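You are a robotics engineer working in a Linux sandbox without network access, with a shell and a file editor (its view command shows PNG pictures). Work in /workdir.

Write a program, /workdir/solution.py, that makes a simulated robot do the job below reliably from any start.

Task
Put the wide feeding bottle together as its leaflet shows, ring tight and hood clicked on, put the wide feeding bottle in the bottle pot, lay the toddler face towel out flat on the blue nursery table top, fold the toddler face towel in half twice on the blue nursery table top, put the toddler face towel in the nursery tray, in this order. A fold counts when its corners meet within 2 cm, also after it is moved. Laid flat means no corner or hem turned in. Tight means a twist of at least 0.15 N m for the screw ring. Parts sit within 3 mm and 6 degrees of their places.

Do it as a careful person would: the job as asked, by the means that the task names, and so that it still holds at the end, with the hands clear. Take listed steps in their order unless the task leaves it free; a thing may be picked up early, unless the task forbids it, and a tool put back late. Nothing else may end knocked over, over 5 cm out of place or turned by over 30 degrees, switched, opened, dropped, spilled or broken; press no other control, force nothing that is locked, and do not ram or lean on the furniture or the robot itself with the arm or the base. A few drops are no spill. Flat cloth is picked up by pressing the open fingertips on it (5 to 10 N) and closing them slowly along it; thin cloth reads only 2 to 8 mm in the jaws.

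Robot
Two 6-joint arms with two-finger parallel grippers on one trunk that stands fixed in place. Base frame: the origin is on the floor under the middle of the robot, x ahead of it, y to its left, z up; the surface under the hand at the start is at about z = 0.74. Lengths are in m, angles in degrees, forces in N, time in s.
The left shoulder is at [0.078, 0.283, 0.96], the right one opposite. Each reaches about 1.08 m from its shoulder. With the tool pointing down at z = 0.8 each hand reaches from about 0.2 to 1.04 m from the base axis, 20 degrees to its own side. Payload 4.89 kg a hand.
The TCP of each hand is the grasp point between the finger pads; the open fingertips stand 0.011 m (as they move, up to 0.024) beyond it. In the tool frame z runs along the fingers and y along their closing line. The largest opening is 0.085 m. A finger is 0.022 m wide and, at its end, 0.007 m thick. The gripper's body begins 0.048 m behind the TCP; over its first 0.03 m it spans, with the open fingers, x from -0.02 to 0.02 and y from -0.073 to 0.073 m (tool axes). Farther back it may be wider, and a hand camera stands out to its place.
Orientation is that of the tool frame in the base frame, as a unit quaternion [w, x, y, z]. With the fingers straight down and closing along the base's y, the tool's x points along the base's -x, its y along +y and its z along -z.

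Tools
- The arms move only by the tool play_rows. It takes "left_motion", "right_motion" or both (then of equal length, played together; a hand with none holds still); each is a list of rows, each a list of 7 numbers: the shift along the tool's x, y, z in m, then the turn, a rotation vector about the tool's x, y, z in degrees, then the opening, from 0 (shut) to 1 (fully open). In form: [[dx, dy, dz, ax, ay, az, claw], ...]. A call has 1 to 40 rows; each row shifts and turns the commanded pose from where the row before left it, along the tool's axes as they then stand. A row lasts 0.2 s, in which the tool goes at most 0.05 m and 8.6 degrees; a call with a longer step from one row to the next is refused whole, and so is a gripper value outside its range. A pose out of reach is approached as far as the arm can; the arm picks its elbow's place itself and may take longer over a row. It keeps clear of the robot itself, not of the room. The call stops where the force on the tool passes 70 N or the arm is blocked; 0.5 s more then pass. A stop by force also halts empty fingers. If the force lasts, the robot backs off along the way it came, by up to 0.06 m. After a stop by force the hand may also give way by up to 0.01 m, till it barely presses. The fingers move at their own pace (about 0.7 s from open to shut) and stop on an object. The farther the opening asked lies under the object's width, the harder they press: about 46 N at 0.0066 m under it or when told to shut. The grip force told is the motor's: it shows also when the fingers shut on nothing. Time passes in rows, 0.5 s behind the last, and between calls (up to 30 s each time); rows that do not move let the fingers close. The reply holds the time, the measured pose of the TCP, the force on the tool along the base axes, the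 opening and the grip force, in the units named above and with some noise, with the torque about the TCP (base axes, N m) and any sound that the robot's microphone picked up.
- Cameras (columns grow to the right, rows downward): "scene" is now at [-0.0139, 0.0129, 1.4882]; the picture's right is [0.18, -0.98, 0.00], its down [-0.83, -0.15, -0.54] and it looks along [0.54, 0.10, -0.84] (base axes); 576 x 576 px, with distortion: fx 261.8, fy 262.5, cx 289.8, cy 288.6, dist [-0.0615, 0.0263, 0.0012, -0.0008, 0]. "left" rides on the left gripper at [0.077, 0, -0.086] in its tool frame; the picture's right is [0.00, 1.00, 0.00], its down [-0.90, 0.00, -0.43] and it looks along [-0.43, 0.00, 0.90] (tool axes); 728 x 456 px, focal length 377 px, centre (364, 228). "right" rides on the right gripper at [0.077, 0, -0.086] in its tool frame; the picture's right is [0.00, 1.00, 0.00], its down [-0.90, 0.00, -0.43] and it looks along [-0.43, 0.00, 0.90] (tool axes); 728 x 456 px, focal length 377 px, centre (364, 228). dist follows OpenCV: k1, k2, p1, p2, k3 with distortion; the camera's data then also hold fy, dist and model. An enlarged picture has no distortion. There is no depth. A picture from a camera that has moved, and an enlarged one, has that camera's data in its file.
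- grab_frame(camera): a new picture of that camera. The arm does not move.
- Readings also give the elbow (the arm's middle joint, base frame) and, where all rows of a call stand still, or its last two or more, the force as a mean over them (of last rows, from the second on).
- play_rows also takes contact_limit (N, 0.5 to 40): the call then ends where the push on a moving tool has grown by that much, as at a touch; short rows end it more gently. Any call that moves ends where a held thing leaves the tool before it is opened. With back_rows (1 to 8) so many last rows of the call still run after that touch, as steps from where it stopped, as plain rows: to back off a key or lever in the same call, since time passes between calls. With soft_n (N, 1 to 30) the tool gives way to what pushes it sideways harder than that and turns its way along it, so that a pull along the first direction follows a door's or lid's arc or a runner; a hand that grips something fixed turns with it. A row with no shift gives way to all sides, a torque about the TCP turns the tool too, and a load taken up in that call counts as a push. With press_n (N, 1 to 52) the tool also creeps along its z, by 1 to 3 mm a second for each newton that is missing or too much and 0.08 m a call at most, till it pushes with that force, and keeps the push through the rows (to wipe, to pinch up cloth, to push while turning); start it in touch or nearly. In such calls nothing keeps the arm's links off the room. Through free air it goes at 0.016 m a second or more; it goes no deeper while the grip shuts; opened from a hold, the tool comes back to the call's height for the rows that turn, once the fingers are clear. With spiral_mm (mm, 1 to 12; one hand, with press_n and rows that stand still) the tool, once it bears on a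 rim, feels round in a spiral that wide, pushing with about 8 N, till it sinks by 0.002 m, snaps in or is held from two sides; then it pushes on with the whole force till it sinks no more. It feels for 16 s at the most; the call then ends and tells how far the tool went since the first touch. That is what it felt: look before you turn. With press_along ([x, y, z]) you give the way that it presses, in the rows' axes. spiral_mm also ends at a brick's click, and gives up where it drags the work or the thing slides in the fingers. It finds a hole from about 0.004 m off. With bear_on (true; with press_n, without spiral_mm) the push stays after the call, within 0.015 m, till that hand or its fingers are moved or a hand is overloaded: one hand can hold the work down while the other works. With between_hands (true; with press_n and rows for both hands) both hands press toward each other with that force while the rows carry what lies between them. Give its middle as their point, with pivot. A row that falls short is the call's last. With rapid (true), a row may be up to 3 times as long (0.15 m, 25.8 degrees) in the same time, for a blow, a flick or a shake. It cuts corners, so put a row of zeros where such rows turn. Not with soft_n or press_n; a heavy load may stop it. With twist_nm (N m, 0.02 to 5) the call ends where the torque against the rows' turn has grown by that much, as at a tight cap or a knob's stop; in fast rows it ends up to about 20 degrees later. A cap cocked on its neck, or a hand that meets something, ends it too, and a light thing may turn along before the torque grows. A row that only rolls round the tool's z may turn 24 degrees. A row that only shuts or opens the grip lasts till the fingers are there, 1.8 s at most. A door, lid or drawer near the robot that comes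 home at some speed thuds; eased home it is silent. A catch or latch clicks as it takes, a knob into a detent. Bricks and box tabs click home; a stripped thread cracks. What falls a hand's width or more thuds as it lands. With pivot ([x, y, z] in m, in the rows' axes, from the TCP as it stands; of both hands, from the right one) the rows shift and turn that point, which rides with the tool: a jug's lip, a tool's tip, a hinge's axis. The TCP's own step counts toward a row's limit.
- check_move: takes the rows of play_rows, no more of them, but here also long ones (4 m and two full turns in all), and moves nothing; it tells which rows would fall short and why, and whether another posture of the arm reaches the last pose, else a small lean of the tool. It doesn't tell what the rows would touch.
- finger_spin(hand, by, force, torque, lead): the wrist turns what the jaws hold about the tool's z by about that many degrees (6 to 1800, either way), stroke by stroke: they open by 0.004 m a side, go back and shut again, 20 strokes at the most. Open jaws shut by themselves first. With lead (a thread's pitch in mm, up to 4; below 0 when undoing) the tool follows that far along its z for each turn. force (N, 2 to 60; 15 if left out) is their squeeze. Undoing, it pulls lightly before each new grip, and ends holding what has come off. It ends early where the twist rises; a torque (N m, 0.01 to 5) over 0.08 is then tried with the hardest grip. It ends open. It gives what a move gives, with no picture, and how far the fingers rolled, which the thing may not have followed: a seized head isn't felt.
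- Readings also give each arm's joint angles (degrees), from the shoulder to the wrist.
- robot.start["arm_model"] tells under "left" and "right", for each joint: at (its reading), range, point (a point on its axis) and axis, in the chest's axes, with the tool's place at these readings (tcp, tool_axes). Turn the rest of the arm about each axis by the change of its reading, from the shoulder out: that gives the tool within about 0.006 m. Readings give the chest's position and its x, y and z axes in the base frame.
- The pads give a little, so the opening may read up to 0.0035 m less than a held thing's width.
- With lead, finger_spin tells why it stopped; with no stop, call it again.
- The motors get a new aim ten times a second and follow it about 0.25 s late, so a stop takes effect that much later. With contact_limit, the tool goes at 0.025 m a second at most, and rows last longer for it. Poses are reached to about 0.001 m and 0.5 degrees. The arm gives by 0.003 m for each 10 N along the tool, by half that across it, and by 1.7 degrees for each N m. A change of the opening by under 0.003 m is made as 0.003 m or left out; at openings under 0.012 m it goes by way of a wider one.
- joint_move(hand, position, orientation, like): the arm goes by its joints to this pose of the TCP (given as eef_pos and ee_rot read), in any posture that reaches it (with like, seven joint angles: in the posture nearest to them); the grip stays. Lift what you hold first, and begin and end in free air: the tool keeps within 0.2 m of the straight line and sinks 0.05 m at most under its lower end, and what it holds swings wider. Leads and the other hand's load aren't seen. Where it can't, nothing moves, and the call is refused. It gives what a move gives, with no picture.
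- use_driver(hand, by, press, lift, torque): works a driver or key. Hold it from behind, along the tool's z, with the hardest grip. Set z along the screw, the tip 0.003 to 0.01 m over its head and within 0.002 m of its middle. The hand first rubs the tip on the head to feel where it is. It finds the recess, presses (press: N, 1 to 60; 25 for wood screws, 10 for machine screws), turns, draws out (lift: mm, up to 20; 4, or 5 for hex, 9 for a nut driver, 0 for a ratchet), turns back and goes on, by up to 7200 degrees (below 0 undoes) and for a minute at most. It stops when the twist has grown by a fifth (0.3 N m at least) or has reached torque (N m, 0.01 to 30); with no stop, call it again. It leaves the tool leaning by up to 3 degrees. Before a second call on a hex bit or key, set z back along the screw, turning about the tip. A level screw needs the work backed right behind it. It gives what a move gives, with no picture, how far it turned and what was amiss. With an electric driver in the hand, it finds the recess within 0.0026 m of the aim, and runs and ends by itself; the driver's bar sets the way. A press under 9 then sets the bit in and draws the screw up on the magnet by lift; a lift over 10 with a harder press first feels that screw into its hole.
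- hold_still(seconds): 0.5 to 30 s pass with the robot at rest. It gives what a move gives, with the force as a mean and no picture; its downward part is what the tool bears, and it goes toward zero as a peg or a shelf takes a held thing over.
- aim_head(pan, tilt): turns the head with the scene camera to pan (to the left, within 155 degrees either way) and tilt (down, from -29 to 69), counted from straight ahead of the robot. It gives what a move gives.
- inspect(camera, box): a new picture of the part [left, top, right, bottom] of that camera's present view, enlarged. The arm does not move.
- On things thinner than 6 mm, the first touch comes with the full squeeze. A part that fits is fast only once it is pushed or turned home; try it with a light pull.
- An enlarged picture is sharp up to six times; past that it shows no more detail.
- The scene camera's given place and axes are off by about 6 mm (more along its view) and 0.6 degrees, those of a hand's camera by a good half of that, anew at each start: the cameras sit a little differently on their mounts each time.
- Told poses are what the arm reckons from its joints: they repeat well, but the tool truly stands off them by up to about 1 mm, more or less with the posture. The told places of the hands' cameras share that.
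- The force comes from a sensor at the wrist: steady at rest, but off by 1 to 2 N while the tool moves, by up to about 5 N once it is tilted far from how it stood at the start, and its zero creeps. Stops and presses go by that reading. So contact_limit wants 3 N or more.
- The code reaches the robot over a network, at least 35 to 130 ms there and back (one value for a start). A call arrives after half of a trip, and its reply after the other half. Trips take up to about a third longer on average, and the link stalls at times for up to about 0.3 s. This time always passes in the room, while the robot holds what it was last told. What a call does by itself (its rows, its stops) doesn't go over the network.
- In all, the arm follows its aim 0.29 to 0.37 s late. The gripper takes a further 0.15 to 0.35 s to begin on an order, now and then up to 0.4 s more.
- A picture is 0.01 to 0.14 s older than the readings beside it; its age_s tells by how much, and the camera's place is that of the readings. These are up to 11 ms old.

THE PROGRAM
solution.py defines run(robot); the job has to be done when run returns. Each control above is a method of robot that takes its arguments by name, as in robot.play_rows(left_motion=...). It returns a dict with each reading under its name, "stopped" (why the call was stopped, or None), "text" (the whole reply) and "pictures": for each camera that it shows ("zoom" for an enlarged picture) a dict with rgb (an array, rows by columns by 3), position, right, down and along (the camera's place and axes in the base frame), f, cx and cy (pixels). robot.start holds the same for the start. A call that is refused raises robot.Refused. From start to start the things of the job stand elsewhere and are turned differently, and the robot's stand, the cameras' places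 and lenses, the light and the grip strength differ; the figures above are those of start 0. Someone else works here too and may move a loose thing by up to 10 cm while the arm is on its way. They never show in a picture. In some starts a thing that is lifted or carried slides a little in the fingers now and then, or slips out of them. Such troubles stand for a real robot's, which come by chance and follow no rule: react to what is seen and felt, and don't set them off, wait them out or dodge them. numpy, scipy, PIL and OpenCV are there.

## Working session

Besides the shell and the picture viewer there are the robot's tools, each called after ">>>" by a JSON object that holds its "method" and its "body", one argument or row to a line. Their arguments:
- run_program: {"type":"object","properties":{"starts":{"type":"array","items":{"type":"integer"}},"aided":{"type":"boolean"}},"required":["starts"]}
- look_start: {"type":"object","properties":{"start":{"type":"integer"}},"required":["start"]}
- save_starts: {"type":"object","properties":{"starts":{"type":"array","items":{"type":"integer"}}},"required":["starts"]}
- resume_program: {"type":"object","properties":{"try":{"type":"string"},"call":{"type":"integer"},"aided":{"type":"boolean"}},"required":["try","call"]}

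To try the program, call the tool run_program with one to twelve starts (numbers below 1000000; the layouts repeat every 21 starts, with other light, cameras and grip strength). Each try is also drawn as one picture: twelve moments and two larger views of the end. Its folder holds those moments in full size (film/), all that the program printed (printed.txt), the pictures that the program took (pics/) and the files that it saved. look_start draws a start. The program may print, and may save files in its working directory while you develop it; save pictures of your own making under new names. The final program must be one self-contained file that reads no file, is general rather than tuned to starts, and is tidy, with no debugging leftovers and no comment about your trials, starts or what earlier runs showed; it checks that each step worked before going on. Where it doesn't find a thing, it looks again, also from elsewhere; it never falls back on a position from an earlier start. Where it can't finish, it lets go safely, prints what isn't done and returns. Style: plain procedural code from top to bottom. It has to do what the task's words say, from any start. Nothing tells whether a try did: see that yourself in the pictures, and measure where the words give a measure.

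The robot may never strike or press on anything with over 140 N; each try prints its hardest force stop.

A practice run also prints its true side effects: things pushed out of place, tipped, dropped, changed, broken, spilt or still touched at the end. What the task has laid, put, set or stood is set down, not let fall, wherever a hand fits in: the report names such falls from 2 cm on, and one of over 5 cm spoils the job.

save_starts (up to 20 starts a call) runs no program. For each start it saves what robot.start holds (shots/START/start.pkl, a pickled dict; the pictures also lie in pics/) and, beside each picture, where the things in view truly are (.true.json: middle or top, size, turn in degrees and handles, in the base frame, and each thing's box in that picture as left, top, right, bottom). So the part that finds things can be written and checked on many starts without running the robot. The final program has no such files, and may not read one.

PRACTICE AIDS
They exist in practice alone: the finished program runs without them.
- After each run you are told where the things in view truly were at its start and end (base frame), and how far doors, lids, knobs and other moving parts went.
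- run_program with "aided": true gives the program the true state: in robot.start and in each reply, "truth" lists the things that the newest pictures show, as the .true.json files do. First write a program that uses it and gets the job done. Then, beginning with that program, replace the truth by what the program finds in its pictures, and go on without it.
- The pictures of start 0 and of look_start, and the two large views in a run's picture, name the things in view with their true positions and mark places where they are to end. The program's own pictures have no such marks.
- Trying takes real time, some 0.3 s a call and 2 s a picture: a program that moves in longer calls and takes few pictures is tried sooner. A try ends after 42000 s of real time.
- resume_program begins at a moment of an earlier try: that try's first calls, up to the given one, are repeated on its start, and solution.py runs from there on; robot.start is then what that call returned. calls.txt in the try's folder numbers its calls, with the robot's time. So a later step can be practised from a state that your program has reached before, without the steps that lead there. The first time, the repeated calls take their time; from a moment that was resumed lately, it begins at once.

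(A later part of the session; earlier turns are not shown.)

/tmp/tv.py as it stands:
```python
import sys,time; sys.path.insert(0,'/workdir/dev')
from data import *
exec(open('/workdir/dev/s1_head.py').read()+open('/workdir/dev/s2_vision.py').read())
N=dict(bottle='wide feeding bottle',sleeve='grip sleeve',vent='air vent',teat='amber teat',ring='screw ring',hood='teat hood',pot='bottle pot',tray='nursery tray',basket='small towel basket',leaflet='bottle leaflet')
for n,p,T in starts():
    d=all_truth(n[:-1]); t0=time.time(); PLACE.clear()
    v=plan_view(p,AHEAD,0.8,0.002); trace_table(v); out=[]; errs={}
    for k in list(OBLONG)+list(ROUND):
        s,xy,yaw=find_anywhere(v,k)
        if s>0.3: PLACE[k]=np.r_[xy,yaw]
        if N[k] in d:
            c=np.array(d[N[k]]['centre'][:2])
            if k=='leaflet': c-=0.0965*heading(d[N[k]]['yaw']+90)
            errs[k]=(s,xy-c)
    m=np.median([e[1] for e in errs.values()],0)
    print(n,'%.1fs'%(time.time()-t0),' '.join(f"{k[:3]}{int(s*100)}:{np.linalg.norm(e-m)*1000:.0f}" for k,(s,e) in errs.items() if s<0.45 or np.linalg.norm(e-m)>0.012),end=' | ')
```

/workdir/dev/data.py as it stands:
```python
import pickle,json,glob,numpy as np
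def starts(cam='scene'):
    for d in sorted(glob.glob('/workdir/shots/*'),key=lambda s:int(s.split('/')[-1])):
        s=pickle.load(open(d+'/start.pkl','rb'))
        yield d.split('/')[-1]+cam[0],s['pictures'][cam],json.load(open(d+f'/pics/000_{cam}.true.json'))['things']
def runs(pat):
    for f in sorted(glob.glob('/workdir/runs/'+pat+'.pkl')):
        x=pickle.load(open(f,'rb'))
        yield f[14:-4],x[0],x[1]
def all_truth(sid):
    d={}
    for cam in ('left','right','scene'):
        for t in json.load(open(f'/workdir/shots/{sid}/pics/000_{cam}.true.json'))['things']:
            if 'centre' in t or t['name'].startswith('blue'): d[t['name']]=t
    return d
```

```bash
cd /workdir; cat dev/s5c_fold.py dev/s2_vision.py dev/dbg.py dev/x3.py dev/x2.py dev/b.sh
```

```text
# ---------------------------------------------------------------- folding the towel

def hem_grips(tips, inward):
    """Pinches, by hand, at both ends of the hem between a left and a right corner."""
    hem = unit(tips[1] - tips[0])
    grips = {hand: edge_grip(tip + INSET * SIDE[hand] * hem, inward, bearing(SIDE[hand] * hem))
             for hand, tip in zip(HANDS, tips)}
    for hand, grip in grips.items():
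        can_grip(hand, grip)
    return grips


def corners_from_above(robot, tips, inward):
    """A hem's left and right corner as the hands see them from close by, or None."""
    hover(robot, hem_grips(tips, inward))
    seen = [corner_below(robot, hand, tip) for hand, tip in zip(HANDS, tips)]
    return None if None in seen else np.array([corner['tip'] for corner in seen])


def swing_over(robot, ends, layers):
    """Carries the pinched hem over in an arc low enough to leave the rest where it lies, and puts it down."""
    starts = {hand: AIM[hand][:2] for hand in ends}
    span = np.mean([np.linalg.norm(ends[hand] - starts[hand]) for hand in ends])
    rest = TABLE + 0.03 + 0.004 * layers
    arc = [(0.15, 0.17), (0.4, 0.3), (0.6, 0.3), (0.85, 0.15), (1, 0)]
    play(robot, [{hand: to(starts[hand] + part * (ends[hand] - starts[hand]), rest + rise * span, step=0.018)
                  for hand in ends} for part, rise in arc] + [{hand: to() for hand in ends}])
    kept = all(map(has_cloth, ends))
    let_go(robot, ends)
    return kept


def fold_lengthwise(robot, tips):
    """Folds the flat towel with both hands, its far hem onto the near one or the other way, as there is more room.
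    Gives the corners that stayed and the way from them to the fold, or None."""
    pairs = tips.reshape(2, 2, 2)
    rooms = [min([gap_to(name, (3 * stays + moves).mean(0) / 4) for name in ('pot', 'leaflet') if name in PLACE] + [1])
             for stays, moves in (pairs, pairs[::-1])]
    stays, moves = pairs if rooms[0] > min(rooms[1], 0.16) else pairs[::-1]
    way = unit((stays - moves).sum(0))
    stays = corners_from_above(robot, stays, -way)
    moves = None if stays is None else corners_from_above(robot, moves, way)
    if moves is None or not full_size(np.r_[stays, moves], 0.013):
        return None
    way = unit((stays - moves).sum(0))
    if len(pinch(robot, hem_grips(moves, way), TABLE + 0.033)) < 2:
        return let_go(robot, HANDS, PINCH_GAP)
    hem = unit(stays[1] - stays[0])
    ends = {hand: tip + INSET * SIDE[hand] * hem - LANDS * way for hand, tip in zip(HANDS, stays)}
    return (stays, -way) if swing_over(robot, ends, 1) else None


def fold_across(robot, outline, side, lean=6, part=0.45, lands=LANDS):
    """Folds the left end of the strip onto its right end. The towel's own corners lie opposite the given side."""
    box = box_of(outline)
    tips, creases = box.reshape(2, 2, 2)[::1 if side[0] > 0 else -1]
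    inset = part * (creases - tips).mean(0)
    way = unit(tips[1] - tips[0])
    hand = 'left' if reach('left', tips[1] + inset) < max(0.85, reach('right', tips[0] + inset)) else 'right'
    for end in (1, 0):
        grip = edge_grip(tips[end] + inset, way * (1 - 2 * end), bearing(inset), lean)
        can_grip(hand, grip)
        hover(robot, {hand: grip}, 0.83)
        seen = corner_below(robot, hand, tips[end])
        if seen is None:
            return False
        tips[end] = seen['tip']
    grip = edge_grip(tips[0] + inset, way, bearing(inset), lean)
    can_grip(hand, grip)
    if not pinch(robot, {hand: grip}, TABLE + 0.038):
        let_go(robot, [hand], PINCH_GAP)
        return False
    hand_view(robot, hand)
    return swing_over(robot, {hand: tips[1] + inset - lands * way}, 3)


def put_in_tray(robot, outline, lean=10):
    """Pinches the folded towel at its last fold and draws it into the tray."""
    box = box_of(outline)
    left, right = box[::2].mean(0), box[1::2].mean(0)
    way, length = unit(right - left), np.linalg.norm(right - left)
    grip = edge_grip(left, way, bearing(across(way)), lean)
    hover(robot, {'right': grip}, 0.83)
    hand_view(robot, 'right')
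    if not pinch(robot, {'right': grip}, TABLE + 0.045):
        let_go(robot, ['right'], PINCH_GAP)
        return False
    hand_view(robot, 'right')
    middle, yaw = PLACE['tray'][:2], (PLACE['tray'][2] + 45) % 90 - 45
    back = heading(yaw + 90)
    hang = length - FLAP + 0.03
    end = middle + back * (length / 2 - LANDS)
    start = end - back * (hang + 0.005)
    high = TABLE + max(hang + 0.06, height_of('pot') + 0.04)
    go(robot, 'right', to(AIM['right'][:2] + way * hang / 2, TABLE + hang, step=0.015), to(z=high, step=0.03),
       to(start, high, yaw, step=0.03), to(), to())
    robot.inspect(camera='scene', box=[280, 130, 520, 370])
    go(robot, 'right', to(z=TABLE + hang + 0.02, step=0.015), to(start + 0.03 * back, TABLE + hang - 0.005, step=0.015),
       to(end, TABLE + 0.046, step=0.015), to())
    let_go(robot, ['right'])
    return True


def do_towel(robot):
    for attempt in range(4):
        folded = fold_lengthwise(robot, spread_towel(robot, attempt))
        if folded:
            break
    fold_across(robot, look_at_towel(robot, CLOTH + 0.003)[0], folded[1])
    put_in_tray(robot, look_at_towel(robot, CLOTH + 0.008)[0])
    look_at_towel(robot, CLOTH + 0.012)


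# ---------------------------------------------------------------- pictures

def unit(vector):
    return np.asarray(vector, float) / max(np.linalg.norm(vector), 1e-9)


def heading(degrees):
    angle = np.radians(degrees)
    return np.stack([np.cos(angle), np.sin(angle)], -1)


def turned(points, degrees):
    cos, sin = heading(degrees)
    return np.asarray(points) @ np.array([[cos, sin], [-sin, cos]])


def grid(centre, half, cell):
    steps = np.arange(-half, half + cell / 2, cell)
    return np.stack(np.meshgrid(centre[0] + steps, centre[1] + steps, indexing='ij'), -1)


def pixels(picture, xy, z):
    """Where the points xy at the height z lie in the picture."""
    xy = np.asarray(xy, float)
    ray = np.concatenate([xy, np.broadcast_to(z, xy.shape[:-1] + (1,))], -1) - picture['position']
    depth = np.maximum(ray @ picture['along'], 1e-3)
    x, y = ray @ picture['right'] / depth, ray @ picture['down'] / depth
    if 'dist' in picture:
        k1, k2, p1, p2 = picture['dist'][:4]
        r = x * x + y * y
        gain = 1 + k1 * r + k2 * r * r
        x, y = x * gain + 2 * p1 * x * y + p2 * (r + 2 * x * x), y * gain + p1 * (r + 2 * y * y) + 2 * p2 * x * y
    return np.stack([picture['cx'] + picture['f'] * x, picture['cy'] + picture.get('fy', picture['f']) * y], -1)


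def plan_view(picture, centre, half, cell, z=TABLE):
    """The picture laid out on a level plane (rows along x, columns along y), each cell named by its hue."""
    at = pixels(picture, grid(centre, half, cell), z).astype(np.float32)
    rgb = cv2.remap(cv2.GaussianBlur(picture['rgb'].astype(np.float32), (0, 0), 0.8), at[..., 0], at[..., 1],
                    cv2.INTER_LINEAR)
    logs = np.log(rgb + 2)
    hue = logs[..., ::2] - logs[..., 1:2]
    red, green, blue = np.moveaxis(rgb, -1, 0)
    cloth = (red - blue > 0.3 * (red + blue) + 3) & (red > 0.95 * green) & (green > 0.55 * red)
    seen = green > 0
    if not seen.any():
        raise GiveUp('a camera shows nothing of the table')
    blueness = hue[..., 1] - hue[..., 0]
    lit = seen & (green >= 0.5 * np.percentile(green[seen], 70))
    table = lit & (np.abs(blueness - np.percentile(blueness[lit], 88, method='nearest')) < 0.13)
    hue -= np.median(hue[table], 0)
    light = logs[..., 1] - np.median(logs[table, 1])
    label = np.argmin([np.square(hue - np.float32(own)).sum(-1) for own in HUES.values()], 0)
    label[~seen | (np.isin(label, (1, 2)) & (light < -0.65))] = -1
    return {'label': label, 'light': light, 'cloth': cloth, 'corner': np.asarray(centre[:2]) - half, 'cell': cell,
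            'eye': picture['position']}


def mask_of(view, weights):
    return np.float32([weights.get(hue, 0) for hue in HUES] + [0])[view['label']]


def sample(view, image, xy):
    """The values of an image that has the cells of the view, at the points xy."""
    cells = np.round((np.asarray(xy) - view['corner']) / view['cell']).astype(int)
    return image[np.clip(cells[..., 0], 0, image.shape[0] - 1), np.clip(cells[..., 1], 0, image.shape[1] - 1)]


def outline_model(name):
    """Outward normals round a thing and, for each, the points (x, y, height) that may make its outline there."""
    if name in ROUND:
        normals = heading(np.arange(0, 360, 12))
        return normals, np.array([[[*normal * radius, height] for height, radius in ROUND[name]]
                                  for normal in normals])
    length, width, height = OBLONG[name]
    if name == 'leaflet':
        edge = [((-1, 0), [(0, y, 0)]) for y in np.linspace(-0.95, 0.95, 16) * width]
        edge += [((0, side), [(LEAFLET_LEAN * z, side * width, z)]) for side in (-1, 1)
                 for z in (0.01, 0.02, 0.03, 0.04, 0.05)]
    else:
        rim = [((side, 0), (side * length, part * width)) for side in (-1, 1) for part in np.linspace(-0.8, 0.8, 7)]
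        rim += [((0, side), (part * length, side * width)) for side in (-1, 1) for part in np.linspace(-0.8, 0.8, 7)]
        edge = [(normal, [(*xy, height), (*(np.array(xy) - 0.005 * np.array(normal)), 0)]) for normal, xy in rim]
    return np.array([normal for normal, _ in edge], float), np.array([points for _, points in edge])


def outline_fit(view, name, spots, yaws=(0,), lift=0.0, blur=0.002):
    """The spot and yaw at which the thing's outline best parts its own hues from the rest, and how well (0 to 1)."""
    own = cv2.GaussianBlur(mask_of(view, LOOKS[name]), (0, 0), 0.7 * blur / view['cell'])
    normals, points = outline_model(name)
    eye = view['eye']
    stretch = ((eye[2] - TABLE) / (eye[2] - TABLE - lift - points[..., 2]))[..., None]
    best = (-1.0, spots[0], 0)
    for yaw in yaws:
        out = turned(normals, yaw)
        shadow = eye[:2] + (spots[:, None, None] + turned(points[..., :2], yaw) - eye[:2]) * stretch
        outermost = np.argmax((shadow * out[:, None]).sum(-1), -1)
        edge = np.take_along_axis(shadow, outermost[..., None, None], 2)[:, :, 0]
        score = (sample(view, own, edge - blur * out) - sample(view, own, edge + blur * out)).mean(1)
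        score += 0.25 * (sample(view, own, edge - 2.5 * blur * out) - sample(view, own, edge + 2.5 * blur * out)).mean(1)
        if score.max() / 1.1 > best[0]:
            best = (score.max() / 1.1, spots[score.argmax()], yaw)
    return best


def find_in(view, name, spots, yaws=(0,), lift=0.0, step=0.004, blur=0.002):
    """Looks for a thing at the given spots, which lie a step apart; gives how well it fits, its place and its yaw."""
    if len(spots) == 0:
        return 0.0, np.zeros(2), 0
    _, xy, yaw = outline_fit(view, name, spots, yaws, lift, max(step, blur))
    yaws = yaw + np.arange(-6, 7, 1.5) if len(yaws) > 1 else yaws
    return outline_fit(view, name, grid(xy, 1.5 * step, step / 6).reshape(-1, 2), yaws, lift, blur)


def gap_to(name, xy):
    """How far the points xy lie outside the footprint of a thing; behind the leaflet's foot counts as inside."""
    offset = turned(np.asarray(xy) - PLACE[name][:2], -PLACE[name][2])
    if name in ROUND:
        return np.linalg.norm(offset, axis=-1) - max(radius for _, radius in ROUND[name])
    beyond = np.abs(offset) - OBLONG[name][:2]
    if name == 'leaflet':
        beyond[..., 0] = -offset[..., 0]
    return np.linalg.norm(np.maximum(beyond, 0), axis=-1) + np.minimum(beyond.max(-1), 0)


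def height_of(name):
    return max(height for height, _ in ROUND[name]) if name in ROUND else OBLONG[name][2]


def inside_table(xy):
    """How far the points xy lie inside the front and back edges of the table top."""
    depth = (np.asarray(xy) - SCENE['edge'][:2]) @ heading(SCENE['edge'][2])
    return np.minimum(depth, TABLE_DEPTH - depth)


def trace_table(view):
    """Finds the table's front edge from the line where its front face parts from what lies before it."""
    top = cv2.blur(mask_of(view, {'table': 1}), (3, 3))
    starts = np.stack(np.broadcast_arrays(np.arange(0.1, 0.6, 0.002), 0.0), -1)[:, None]
    best = (0.25, None)
    for yaw in np.arange(-15, 16):
        line = starts + np.linspace(-0.3, 0.3, 40)[:, None] * heading(yaw + 90)
        score = np.mean([sample(view, top, line + (step, 0)) - sample(view, top, line - (step, 0))
                         for step in (0.003, 0.008, 0.02)], (0, 2))
        if score.max() > best[0]:
            best = (score.max(), np.r_[starts[score.argmax(), 0], yaw])
    if best[1] is None:
        raise GiveUp('the table top is not in view')
    SCENE['edge'] = best[1]
    SCENE['edge'][0] += (best[1][0] - view['eye'][0]) * TABLE_THICK / (view['eye'][2] - TABLE)


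def find_anywhere(view, name):
    """Looks for a thing wherever it could stand: near its hues, on the table and not inside a larger thing."""
    half = view['cell'] * (len(view['label']) - 1) / 2
    step = 0.005 if name in ROUND else 0.012
    spots = grid(view['corner'] + half, half, step).reshape(-1, 2)
    size = round((0.07 if name in ROUND else 0.3) / view['cell'])
    for weights, least in ((LOOKS[name], 0.02 if name in ROUND else 0.15), ({'table': 1}, 0.1)):
        spots = spots[sample(view, cv2.blur(mask_of(view, weights), (size, size)), spots) > least]
    spots = spots[inside_table(spots) > 0.012]
    for other in [*OBLONG, 'bottle'][:4 if name == 'hood' else 3]:
        if other != name and other in PLACE:
            spots = spots[gap_to(other, spots) > 0.012]
    if name in ROUND:
        return find_in(view, name, spots, step=step, blur=1.5 * view['cell'])
    yaws = np.arange(-24, 25, 6) if name == 'leaflet' else np.arange(-90, 90, 9)
    return find_in(view, name, spots, yaws, step=step, blur=0.004)


def find_near(view, name, xy, within=0.012, lift=0.0):
    return find_in(view, name, grid(xy, within, 0.003).reshape(-1, 2), lift=lift, step=0.003, blur=0.0015)[:2]




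# ================= development harness =================
import pickle as _pk, time as _tm, sys as _sys, traceback as _tb
from PIL import Image as _Im
_T0=_tm.time()
def log(*a):
    with open('log.txt','a') as f: f.write(' '.join(str(x) for x in a)+'\n')
def _where():
    f=_sys._getframe(2); out=[]
    while f:
        n=f.f_code.co_name
        if n not in ('go','play','run','call','_run','<module>','assemble_bottle','wrapped') and f.f_code.co_filename==_where.__code__.co_filename: out.append(f'{n}:{f.f_lineno}' if len(out)<1 else n)
        f=f.f_back
    return '<'.join(out[:3])
def _r(v,k=1000): return ','.join(f'{x*k:.1f}'.rstrip('0').rstrip('.') for x in np.ravel(v))
_SHORT={'wide feeding bottle':'bottle','grip sleeve':'sleeve','air vent':'vent','amber teat':'teat','screw ring':'ring','teat hood':'hood','bottle pot':'pot'}
TRUTH={}
class _Spy:
    def __init__(s,robot): s.r=robot; s.start=robot.start; s.Refused=robot.Refused; s.n=0; s.old={}
    def __getattr__(s,name):
        def call(**k):
            w=_where(); r=getattr(s.r,name)(**k); s.n+=1
            if r.get('pictures') and name in ('grab_frame','inspect'):
                p=next(iter(r['pictures'].values())); f=f"{s.n:03d}_{k['camera'][0]}_"+'_'.join(x.split(':')[0] for x in w.split('<')[1:])
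                _Im.fromarray(p['rgb']).save(f+'.jpg',quality=92); _pk.dump((p,r.get('truth'),{'AIM':dict(AIM),'PLACE':dict(PLACE),'offset':SCENE.get('offset'),'R':{a:b for a,b in READING.items() if a!='pictures'}}),open(f+'.pkl','wb'))
                new=[]
                for t in r.get('truth') or []:
                    if 'centre' in t: TRUTH[t['name']]=t
                    if t['name'] in _SHORT and 'centre' in t:
                        v=np.r_[t['centre'],t['tilt']/1000]; o=s.old.get(t['name'])
                        if o is None or np.abs(v-o).max()>0.0011: new.append(f"{_SHORT[t['name']]}({_r(v)})"); s.old[t['name']]=v
                    if 'own_corners' in t:
                        v=np.array(t['own_corners']); o=s.old.get('towel')
                        if o is None or np.abs(v-o).max()>0.0021: new.append('towel '+' '.join(f'({_r(c)})' for c in v)+f" open {t['lies_open']}"); s.old['towel']=v
                log(f'#{s.n} PIC {f}',*new)
            elif 'time' in r:
                hs=[h for h in HANDS if k.get(h+'_motion')] or list(HANDS); o={a:b for a,b in k.items() if 'motion' not in a and a!='rapid'}
                ex=[l[:70] for l in r['text'].split('\n') if l.startswith('heard')]
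                st=(r['stopped'] or '').split(';')[0].replace('stopped in ','').replace('the force on the tool changed by as much as was asked','touch')
                log(f"#{s.n} {r['time']:.0f}s {w}",*[f"{h[0].upper()}({_r(r[h+'_eef_pos'])}) o{r[h+'_opening']*1000:.1f} F({_r(r[h+'_contact_force'],1)})"+(f" T({_r(r[h+'_wrist_torque'],100)})" if o else '') for h in hs],o or '',st,*ex)
            return r
        return call
def _trace(name,fmt):
    inner=globals()[name]
    def wrapped(*a,**k):
        r=inner(*a,**k); t=fmt(r,*a,**k)
        if t: log('   ',name,t)
        return r
    globals()[name]=wrapped
_trace('find_near',lambda r,v,n,xy,*a,**k: f'{n} {r[0]:.2f} d({_r(r[1]-xy)})' if _sys._getframe(2).f_code.co_name!='glance' else '')
_trace('glance',lambda r,ro,h,w: f'{w} {r} '+' '.join(f'{n}({_r(p[:2].round(3))})' for n,p in PLACE.items() if n in ROUND))
_trace('survey',lambda r,ro: ' '.join(f'{n}({_r(p[:2].round(3))})' for n,p in PLACE.items()))
_trace('look_at_towel',lambda r,*a: f'area {r[1]:.4f} '+' '.join(f"({_r(c['tip'].round(3))}|{c['angle']:.0f}|{-c['doubt']:.1f})" for c in r[2]))
_trace('best_corners',lambda r,*a: 'none' if not r else ' '.join(f"{h[0]}({_r(c['tip'].round(3))})" for h,c in r.items()))
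_trace('corner_below',lambda r,ro,h,e: 'none' if not r else f"d({_r(r['tip']-e)}) {r['angle']:.0f}")
_trace('hang_up',lambda r,*a: f'{r[0]} {r[1]:.3f}')
_trace('towel_place',lambda r,d,w,*a: f'{d:.3f}x{w:.3f} at ({_r(r[0].round(3))}) yaw {r[1]} room {r[2]*1000:.0f} run {r[3]*1000:.0f}' if _sys._getframe(2).f_code.co_name=='lift_and_lay' else '')
_run=run
def run(robot):
    try: (globals().get('experiment') or _run)(_Spy(robot))
    except Exception: log(_tb.format_exc()); print(_tb.format_exc()[-300:])
    log('END wall',round(_tm.time()-_T0))

def resume_state(robot):
    READING.update(robot.start)
    for h in HANDS: AIM[h]=measured_pose(h,[0,0,0,0,0,0,0]); SCENE[h]=np.zeros(3)
    SCENE['offset']=np.zeros(2)
def pic(robot):
    r=robot.grab_frame(camera='right')
    d={_SHORT[t['name']]:t for t in r['truth'] if t['name'] in _SHORT and 'centre' in t}; b=d.get('bottle') or d['ring']
    log('    ',*[f"{k}({_r(np.array(t['centre'])-b['centre'])}|y{(t['yaw']-b['yaw'])%360:.0f}|t{t['tilt']:.0f})" for k,t in d.items() if k in('vent','teat','ring')])
def experiment(robot):
    resume_state(robot); R='right'; AIM[R][3]=130; AIM[R][4:6]=0; z0=AIM[R][2]+0.0016; c=AIM[R][:2].copy()
    go(robot,R,to(gap=0.062),to(yaw=-70,turn=23),to(),to(gap=0))
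    for k in range(7):
        go(robot,R,to(z=z0+0.0005,yaw=200,turn=23),to(z=z0+0.003),to())
        go(robot,R,*[to(c+0.003*heading(a)) for a in range(0,721,45)]); pic(robot)
        go(robot,R,to(c),to(z=z0-0.001),to())
        go(robot,R,to(),to(yaw=170,turn=15),press_n=4); AIM[R][2]=tcp(R)[2]
        st=go(robot,R,to(z=z0-0.0025,yaw=-100,turn=14),twist_nm=0.2); log('RESULT',200-AIM[R][3]); pic(robot)
        if st: go(robot,R,to(gap=0.062),to(yaw=-100,turn=23),to(),to(gap=0))
        else: go(robot,R,to(gap=0.062),to(yaw=-135,turn=23),to(),to(gap=0))

def experiment(robot):
    begin(robot)
    try:
        assemble_bottle(robot); put_in_pot(robot)
    except GiveUp as e:
        log('GIVEUP',e); HELD.clear(); let_go(robot,HANDS,0.08)
    do_towel(robot); park(robot)
#!/bin/bash
cd /workdir; dev/mk.sh dev/s1_head.py dev/s2_vision.py dev/s3_move.py dev/s4_bottle.py dev/s5a_cloth.py dev/s5b_towel.py dev/s5c_fold.py dev/s9_run.py "$@"
```

```bash
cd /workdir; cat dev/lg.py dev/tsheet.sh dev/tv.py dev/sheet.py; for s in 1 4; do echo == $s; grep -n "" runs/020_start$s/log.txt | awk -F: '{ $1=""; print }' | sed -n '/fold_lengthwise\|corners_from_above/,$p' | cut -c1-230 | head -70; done
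```

```text
import sys,re,os
W=int(os.environ.get('W',150))
for f in sys.argv[1:] or ['/dev/stdin']:
  for l in open(f):
    l=l.rstrip()
    if l.startswith('    glance'): l=' '.join(l.split()[:3])+' '+' '.join(w for w in l.split()[3:] if w.startswith(l.split()[1]))
    for a,b in [(r'<\w+',''),(r'PIC \d+_(\w)\w*',r'PIC\1'),(r"\{'contact_limit': (\d+)\}",r'cl\1'),(r"\{'press_n': (\d+)\}",r'pr\1'),(r' \(\w+ hand\)',''),(' +',' ')]+([] if os.environ.get('T') else [(r' T\([^)]*\)',''),(r'F\([^)]*,([-0-9.]*)\)',r'F\1')]): l=re.sub(a,b,l)
    print(l[:W])
#!/bin/bash
# tsheet.sh out cols size rundirs... : towel states (repeats left out), one block of rows per run
out=$1; cols=$2; size=$3; shift 3; cd /workdir
python3 - "$out" "$cols" "$size" "$@" <<'P'
import sys,glob,pickle,numpy as np,cv2
sys.path.insert(0,'dev'); import tv
out,cols,size=sys.argv[1],int(sys.argv[2]),int(sys.argv[3]); ims=[]
for d in sys.argv[4:]:
    old=None; k=0
    for f in sorted(glob.glob(d+'/*_s_look_at_towel_*.pkl'),key=lambda f:int(f.split('/')[-1].split('_')[0]))[1::2]:
        t=[t for t in pickle.load(open(f,'rb'))[1] or [] if 'own_corners' in t]
        c=np.array(t[0]['own_corners']) if t else None
        if c is not None and (old is None or np.abs(c-old).max()>0.012):
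            if old is not None: ims.append(tv.tile(f,size,0.25))
            old=c
        elif c is None:
            k+=1
            if k>2: ims.append(tv.tile(f,size,0.25))
ims+=[np.zeros((size,size,3),np.uint8)]*(-len(ims)%cols)
cv2.imwrite(out,np.vstack([np.hstack(ims[i:i+cols]) for i in range(0,len(ims),cols)]))
P
"""plan views of towel pictures with true corners: tv.py out cols size pkl..."""
import sys,pickle,numpy as np,cv2,os
exec(open('/workdir/dev/s1_head.py').read()); exec(open('/workdir/dev/s2_vision.py').read())
def tile(f,size,half=0.26):
    x=pickle.load(open(f,'rb')); p,tr=x[0],x[1] or []
    t=[t for t in tr if 'own_corners' in t]
    c=p['position']+p['along']*(TABLE-p['position'][2])/p['along'][2]
    ctr=np.mean(t[0]['corners'],0)[:2] if t else c[:2]
    at=pixels(p,grid(ctr,half,2*half/(size-1)),0.743).astype(np.float32)
    im=cv2.remap(p['rgb'],at[...,0],at[...,1],cv2.INTER_LINEAR)[::-1,::-1,::-1].astype(np.float32)
    im=np.clip(im*min(3,200/np.percentile(im.max(2),85)),0,255).astype(np.uint8).copy()
    if t:
        for k,q in enumerate(t[0]['own_corners']):
            ij=(half-(np.array(q[:2])-ctr))/(2*half)*(size-1)
            cv2.circle(im,(int(ij[1]),int(ij[0])),3,(0,0,255),1); cv2.putText(im,str(k),(int(ij[1])+4,int(ij[0])),0,0.4,(0,0,255),1)
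    cv2.putText(im,f.split('/')[-2][4:].replace('start','')+' '+os.path.basename(f)[:-4][:22]+(f" {t[0]['lies_open']}" if t else ''),(2,12),0,0.4,(255,0,0),1)
    return im
if __name__=='__main__':
    out,cols,size=sys.argv[1],int(sys.argv[2]),int(sys.argv[3]); ims=[tile(f,size) if os.path.exists(f) else np.zeros((size,size,3),np.uint8) for f in sys.argv[4:]]
    ims+=[np.zeros_like(ims[0])]*(-len(ims)%cols)
    cv2.imwrite(out,np.vstack([np.hstack(ims[i:i+cols]) for i in range(0,len(ims),cols)]))
import sys,cv2,numpy as np,os
out=sys.argv[1]; cols=int(sys.argv[2]); w=int(sys.argv[3]); ims=[]
for f in sys.argv[4:]:
    im=cv2.imread(f)
    if im is None: print('missing',f); continue
    im=cv2.resize(im,(w,int(im.shape[0]*w/im.shape[1])),interpolation=cv2.INTER_AREA)
    cv2.putText(im,os.path.basename(f)[:-4],(3,14),0,0.5,(0,0,255),1); ims.append(im)
rows=[]
for i in range(0,len(ims),cols):
    r=ims[i:i+cols]; H=max(x.shape[0] for x in r)
    r=[np.pad(x,((0,H-x.shape[0]),(0,0),(0,0))) for x in r]+[np.zeros((H,w,3),np.uint8)]*(cols-len(r))
    rows.append(np.hstack(r))
cv2.imwrite(out,np.vstack(rows))
== 1
 #203 407s hover 1036<corners_from_above<fold_lengthwise L(521.8,323.1,940.6) o64.7 F(0.8,0.4,0) R(456.9,-43.4,940.6) o64.7 F(0.2,-0.7,0.5)  
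 #204 409s hover 1039<corners_from_above<fold_lengthwise L(522.6,283.3,820.3) o64.7 F(0.4,-0.5,0.2) R(457,-2.9,820.5) o64.7 F(0,-0.7,0.9)  
 #205 PIC 205_l_corner_below_corners_from_above
     corner_below d(-2.9,-1.1) 92
 #206 PIC 206_r_corner_below_corners_from_above
     corner_below d(1.1,-3.9) 97
 #207 412s hover 1036<corners_from_above<fold_lengthwise L(756.5,266.2,940) o64.7 F(0,0.2,0.3) R(688.6,-97.3,939.2) o64.7 F(-0.7,-0.9,0.5)  
 #208 413s hover 1039<corners_from_above<fold_lengthwise L(756.6,226.1,820.4) o64.7 F(1,0,-0.1) R(688.4,-56.6,820) o64.7 F(-0.2,-1.1,0.2)  
 #209 PIC 209_l_corner_below_corners_from_above
     corner_below d(-4.1,0.5) 91
 #210 PIC 210_r_corner_below_corners_from_above
     corner_below d(1.3,-1.2) 84
 #211 415s pinch 1050<fold_lengthwise<do_towel L(753.3,226.8,773) o64.7 F(0.4,0.4,0.3) R(688.4,-58,772.6) o64.7 F(-0.3,-0.1,0.1)  
 #212 420s pinch 1056<fold_lengthwise<do_towel L(725.5,232.5,767.3) o6.7 F(3,-1.2,7.6) T(3,20,0) R(661.2,-50.9,767.8) o6.7 F(1.5,0.3,7.4) T(5,-10,4) {'press_n'  7} 
 #213 421s pinch 1057<fold_lengthwise<do_towel L(724,232.9,777.8) o6.7 F(0.4,-0.6,-0.6) R(659.5,-51.6,778.2) o6.7 F(-0.3,0.2,-0.9)  
 #214 425s swing_over 1277<fold_lengthwise<do_towel L(533.5,278.5,773.4) o6.7 F(1,-1.2,2.2) R(470.6,-9.7,774.4) o6.7 F(0.9,1,3.1)  
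 #215 428s let_go 1062<swing_over<fold_lengthwise L(532.7,278.5,923.6) o49.9 F(0.2,0,-0.5) R(471.1,-9.9,925) o50.5 F(-1,-0.2,-0.4)  
 #216 430s park 365<survey<look_at_towel L(450.2,520.4,1058.2) o49.9 F(0.3,0.1,0.4) R(449.7,-519.4,1057.9) o50.5 F(-0.7,0.4,-0.3)  
 #217 PIC 217_s_look_at_towel_do_towel bottle(482,-106,796,0) sleeve(481,-107,771,0) ring(482,-106,849,0) hood(482,-106,875,0) towel (451,-24,743) (422,-19,753) (505,302,752) (533,301,743) open 0.53
     survey leaflet(849,100) tray(689,-264) basket(655,452) pot(483,-103)
 #218 PIC 218_s_look_at_towel_do_towel
     look_at_towel area 0.0466 (425,-16|99|0.6) (560,-45|90|1.5) (645,270|78|1.9) (508,301|103|1.7)
 #219 434s hover 1036<fold_across<do_towel L(479.4,-20.9,937.3) o65.3 F(0.2,0.4,-0.3)  
 #220 435s hover 1039<fold_across<do_towel L(483.6,-21.8,830) o65.3 F(0.5,0,0.2)  
 #221 PIC 221_l_corner_below_fold_across bottle(482,-109,797,3) sleeve(482,-108,772,3) ring(483,-111,850,3) hood(483,-112,876,3)
     corner_below d(9.1,-3.7) 95
 #222 437s hover 1036<fold_across<do_towel L(566.2,281.4,940.4) o65.3 F(0.1,-0.6,0)  
 #223 439s hover 1039<fold_across<do_towel L(566.4,281.5,829.9) o65.3 F(0.5,0.1,0.4)  
 #224 PIC 224_l_corner_below_fold_across bottle(482,-106,796,0) sleeve(481,-106,771,0) ring(482,-106,849,0) hood(482,-106,875,0)
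     corner_below d(-0.5,-13.1) 99
 #225 441s pinch 1050<fold_across<do_towel L(566.7,268.7,778.5) o65.3 F(1.3,0.7,-0.2)  
 #226 446s pinch 1056<fold_across<do_towel L(559.4,238.3,769.9) o8.4 F(1.1,1.6,10) T(-12,21,-4) {'press_n'  7} 
 #227 447s pinch 1057<fold_across<do_towel L(558.4,238.2,781) o8.1 F(1.3,0.7,-0.7)  
 #228 PIC 228_l_fold_across_do_towel towel (450,-20,743) (421,-13,754) (512,281,778) (531,258,746) open 0.48
 #229 453s swing_over 1277<fold_across<do_towel L(496.8,-14.1,784.8) o8.4 F(1.1,2.6,7.9)  
 #230 456s let_go 1062<swing_over<fold_across L(495.7,-13.4,924.5) o49.6 F(1.2,0,-0.1)  
 #231 458s park 365<survey<look_at_towel L(450.6,519.3,1058.7) o49.6 F(1.1,1,0)  
 #232 PIC 232_s_look_at_towel_do_towel towel (444,-33,743) (415,-27,746) (414,-66,743) (442,-63,758) open 0.29
     survey leaflet(849,100) tray(689,-264) basket(655,452) pot(483,-103)
 #233 PIC 233_s_look_at_towel_do_towel
     look_at_towel area 0.0262 (409,-60|79|-0.3) (560,-85|77|-3.4) (587,76|96|-0.5) (448,108|124|-3.3)
 #234 462s hover 1036<put_in_tray<do_towel R(513.1,93.2,939.5) o65.5 F(0,-0.1,0.4)  
 #235 464s hover 1039<put_in_tray<do_towel R(512.7,92.8,829.5) o65.5 F(0.2,-0.7,0.7)  
 #236 PIC 236_r_put_in_tray_do_towel
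 #237 466s pinch 1050<put_in_tray<do_towel R(513.3,93.1,784.6) o65.5 F(-0.4,-0.8,0.3)  
 #238 470s pinch 1056<put_in_tray<do_towel R(507.7,63.4,774.2) o9.9 F(1,1,6.3) T(15,5,-8) {'press_n'  7} 
 #239 471s pinch 1057<put_in_tray<do_towel R(507.3,62.8,786.3) o9.6 F(-0.5,0.3,0.3)  
 #240 PIC 240_r_put_in_tray_do_towel towel (444,-34,743) (414,-30,747) (415,-67,743) (442,-63,756) open 0.25
 #241 478s put_in_tray 1346<do_towel<experiment R(707.7,-371.9,966.5) o9.6 F(-0.5,-0.1,-0.3)  
 #242 PIC 242_s_do_towel_experiment towel (659,-361,813) (641,-389,820) (650,-398,787) (663,-399,815) open 0.1
 #243 482s put_in_tray 1349<do_towel<experiment R(675.6,-201.3,785.9) o9.6 F(-0.4,-1.2,1.5)  
 #244 485s let_go 1062<put_in_tray<do_towel R(675.8,-201.4,923.9) o49.6 F(-0.5,-0.3,-0.1)  
 #245 488s park 365<survey<look_at_towel R(450.6,-521.4,1059.3) o49.6 F(-0.1,-0.4,0.3)  
 #246 PIC 246_s_look_at_towel_do_towel towel (649,-325,747) (627,-339,751) (639,-376,747) (649,-355,756) open 0.29
     survey leaflet(849,100) tray(689,-264) basket(655,452) pot(482,-104)
 #247 PIC 247_s_look_at_towel_do_towel
     look_at_towel area 0.0281 (627,-370|84|0.1) (769,-360|85|0.7) (606,-198|125|-3.7)
 END wall 3121
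== 4
 #215 450s hover 1036<corners_from_above<fold_lengthwise L(497.1,214.7,940.6) o65.2 F(0.3,0.2,0.6) R(548.3,-161.9,940.3) o65.2 F(0.3,0.6,-0.4)  
 #216 453s hover 1039<corners_from_above<fold_lengthwise L(497.2,174.7,820.4) o65.2 F(0.3,0.3,0.5) R(549.4,-122,820.2) o65.2 F(0.4,0.8,0)  
 #217 PIC 217_l_corner_below_corners_from_above
     corner_below d(7.8,4.2) 93
 #218 PIC 218_r_corner_below_corners_from_above
     corner_below d(3.3,4.4) 92
 #219 455s hover 1036<corners_from_above<fold_lengthwise L(734.7,252.5,940.7) o65.2 F(0.4,-0.1,0.5) R(793.7,-124.4,941.2) o65.2 F(0.4,0.7,-0.5)  
 #220 457s hover 1039<corners_from_above<fold_lengthwise L(735.2,212.7,820) o65.2 F(-0.2,0.3,0.2) R(794.4,-83.8,821.1) o65.2 F(0.7,0.9,-0.4)  
 #221 PIC 221_l_corner_below_corners_from_above
     corner_below d(3.4,1.7) 97
 #222 PIC 222_r_corner_below_corners_from_above
     corner_below d(-11.1,5.1) 97
 #223 459s pinch 1050<fold_lengthwise<do_towel L(737.6,214.4,772.9) o65.2 F(0.3,-0.1,0.3) R(784.1,-78.9,774.2) o65.2 F(0.3,0.4,0)  
 #224 464s pinch 1056<fold_lengthwise<do_towel L(709.4,210.1,767.1) o4.4 F(2.7,0.1,8.9) T(-6,12,-5) R(754,-81.2,767.3) o4.8 F(3.1,0.6,6.9) T(-14,21,0) {'press_n'  7} 
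 #225 465s pinch 1057<fold_lengthwise<do_towel L(708.4,210.3,778.7) o4.4 F(0.1,0,-0.1) R(752.8,-81.4,778.5) o4.8 F(0.2,1,-0.8)  
 #226 469s swing_over 1277<fold_lengthwise<do_towel L(518.6,180.8,773.1) o4.4 F(0.3,-0.5,1.2) R(563.8,-114,773.2) o4.8 F(1,1.1,1.2)  
 #227 472s let_go 1062<swing_over<fold_lengthwise L(518.5,179.8,924.2) o50.4 F(0.1,-0.2,-0.4) R(563.6,-114.2,923.9) o50.0 F(0.8,0.6,-0.2)  
 #228 474s park 365<survey<look_at_towel L(450.2,519.7,1060) o50.4 F(0.2,0,-0.1) R(448.7,-519.3,1059.5) o50.0 F(0.4,0.7,-0.4)  
 #229 PIC 229_s_look_at_towel_do_towel towel (507,196,743) (483,192,752) (538,-140,743) (559,-135,743) open 0.53
     survey leaflet(876,46) tray(696,-294) basket(616,364) pot(448,-232)
 #230 PIC 230_s_look_at_towel_do_towel
     look_at_towel area 0.0491 (535,-145|94|1.1) (675,-117|87|1.7) (618,210|86|1.9) (479,189|96|0.9)
 #231 478s hover 1036<fold_across<do_towel L(591.4,-122.9,937.4) o65.2 F(-0.3,0,0.3)  
 #232 480s hover 1039<fold_across<do_towel L(592.3,-122.7,829.8) o65.2 F(0.1,0.4,0.4)  
 #233 PIC 233_l_corner_below_fold_across
     corner_below d(12.1,9.1) 93
 #234 482s hover 1036<fold_across<do_towel L(537.1,188.6,941.5) o65.2 F(-0.1,0.2,0.9)  
 #235 484s hover 1039<fold_across<do_towel L(537,188.8,830.8) o65.2 F(-0.1,-0.5,0.1)  
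 #236 PIC 236_l_corner_below_fold_across
     corner_below d(18,2.5) 93
 #237 486s pinch 1050<fold_across<do_towel L(555.2,191.6,779.9) o65.2 F(0.2,-0.2,0.3)  
 #238 490s pinch 1056<fold_across<do_towel L(561.5,161.2,770.9) o9.2 F(1.4,2.1,8.6) T(-13,14,-5) {'press_n'  7} 
 #239 491s pinch 1057<fold_across<do_towel L(560.3,160.9,782.7) o8.4 F(0.5,0.5,-0.2)  
 #240 PIC 240_l_fold_across_do_towel towel (517,167,763) (493,176,774) (536,-139,743) (558,-134,743) open 0.48
 #241 497s swing_over 1277<fold_across<do_towel L(603,-101.5,783.1) o8.4 F(-0.1,2,5.4)  
 #242 501s let_go 1062<swing_over<fold_across L(601.9,-102.1,924.4) o49.6 F(-0.3,0.5,-0.1)  
 #243 503s park 365<survey<look_at_towel L(450.3,518.4,1059.7) o49.6 F(-0.1,0.2,0.4)  
 #244 PIC 244_s_look_at_towel_do_towel towel (564,-147,765) (546,-170,749) (544,-159,743) (565,-153,743) open 0.29
     survey leaflet(876,46) tray(696,-294) basket(616,364) pot(448,-233)
 #245 PIC 245_s_look_at_towel_do_towel
     look_at_towel area 0.0275 (544,-177|103|-0.6) (698,-127|73|0.4) (633,29|97|-0.4) (498,-15|124|-4.0)
 #246 507s hover 1036<put_in_tray<do_towel R(560.9,5.9,938.5) o64.8 F(0.4,0.8,-0.6)  
 #247 510s hover 1039<put_in_tray<do_towel R(561.1,6.3,828.2) o64.8 F(0.8,0.5,-0.3)  
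 #248 PIC 248_r_put_in_tray_do_towel
 #249 512s pinch 1050<put_in_tray<do_towel R(561.1,6.2,783.9) o64.8 F(0.6,0.5,0.2)  
 #250 517s pinch 1056<put_in_tray<do_towel R(572.2,-22.8,773.5) o10.0 F(0.9,2.9,6.1) T(-10,10,-5) {'press_n'  7} 
 #251 518s pinch 1057<put_in_tray<do_towel R(572.2,-23.6,785.6) o9.6 F(0.6,1,0)  
 #252 PIC 252_r_put_in_tray_do_towel towel (568,-150,765) (552,-175,749) (548,-164,743) (570,-156,743) open 0.24
 #253 524s put_in_tray 1346<do_towel<experiment R(698.2,-402.6,970.5) o9.6 F(0.4,0.5,-0.9)  
 #254 PIC 254_s_do_towel_experiment towel (643,-423,840) (626,-415,817) (629,-400,811) (651,-395,804) open 0.1
 #255 529s put_in_tray 1349<do_towel<experiment R(693,-229.1,787.4) o9.6 F(0.3,0,0.7)  
 #256 532s let_go 1062<put_in_tray<do_towel R(693.2,-229.3,926.7) o49.6 F(0,0.7,-0.8)  
 #257 534s park 365<survey<look_at_towel R(449.3,-520.6,1061.3) o49.6 F(0.9,0.8,-0.1)  
 #258 PIC 258_s_look_at_towel_do_towel towel (642,-351,769) (625,-367,754) (627,-366,747) (648,-354,747) open 0.27
     survey leaflet(876,46) tray(696,-294) basket(616,364) pot(448,-232)
 #259 PIC 259_s_look_at_towel_do_towel
     look_at_towel area 0.0284 (628,-375|98|-0.0) (789,-381|73|0.3) (774,-209|113|-2.3) (630,-207|115|-2.0)
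 END wall 3362
```

```bash
cd /workdir; ls runs/020_start4 | tail -50 | tr '\n' ' '; python3 dev/sheet.py /tmp/a.png 3 520 runs/020_start4/21[34]_s*.jpg runs/020_start4/230_s*.jpg runs/020_start4/245_s*.jpg runs/020_start4/259_s*.jpg runs/020_start4/254_s*.jpg runs/020_start4/221_l*.jpg runs/020_start4/236_l*.jpg runs/020_start4/240_l*.jpg
```

```text
199_s_look_at_towel_spread_towel.pkl 200_s_look_at_towel_spread_towel.jpg 200_s_look_at_towel_spread_towel.pkl 203_l_corner_below_grip_corners.jpg 203_l_corner_below_grip_corners.pkl 204_r_corner_below_grip_corners.jpg 204_r_corner_below_grip_corners.pkl 213_s_look_at_towel_spread_towel.jpg 213_s_look_at_towel_spread_towel.pkl 214_s_look_at_towel_spread_towel.jpg 214_s_look_at_towel_spread_towel.pkl 217_l_corner_below_corners_from_above.jpg 217_l_corner_below_corners_from_above.pkl 218_r_corner_below_corners_from_above.jpg 218_r_corner_below_corners_from_above.pkl 221_l_corner_below_corners_from_above.jpg 221_l_corner_below_corners_from_above.pkl 222_r_corner_below_corners_from_above.jpg 222_r_corner_below_corners_from_above.pkl 229_s_look_at_towel_do_towel.jpg 229_s_look_at_towel_do_towel.pkl 230_s_look_at_towel_do_towel.jpg 230_s_look_at_towel_do_towel.pkl 233_l_corner_below_fold_across.jpg 233_l_corner_below_fold_across.pkl 236_l_corner_below_fold_across.jpg 236_l_corner_below_fold_across.pkl 240_l_fold_across_do_towel.jpg 240_l_fold_across_do_towel.pkl 244_s_look_at_towel_do_towel.jpg 244_s_look_at_towel_do_towel.pkl 245_s_look_at_towel_do_towel.jpg 245_s_look_at_towel_do_towel.pkl 248_r_put_in_tray_do_towel.jpg 248_r_put_in_tray_do_towel.pkl 252_r_put_in_tray_do_towel.jpg 252_r_put_in_tray_do_towel.pkl 254_s_do_towel_experiment.jpg 254_s_do_towel_experiment.pkl 258_s_look_at_towel_do_towel.jpg 258_s_look_at_towel_do_towel.pkl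 259_s_look_at_towel_do_towel.jpg 259_s_look_at_towel_do_towel.pkl calls.txt film film.png log.txt pics printed.txt solution.py 
```

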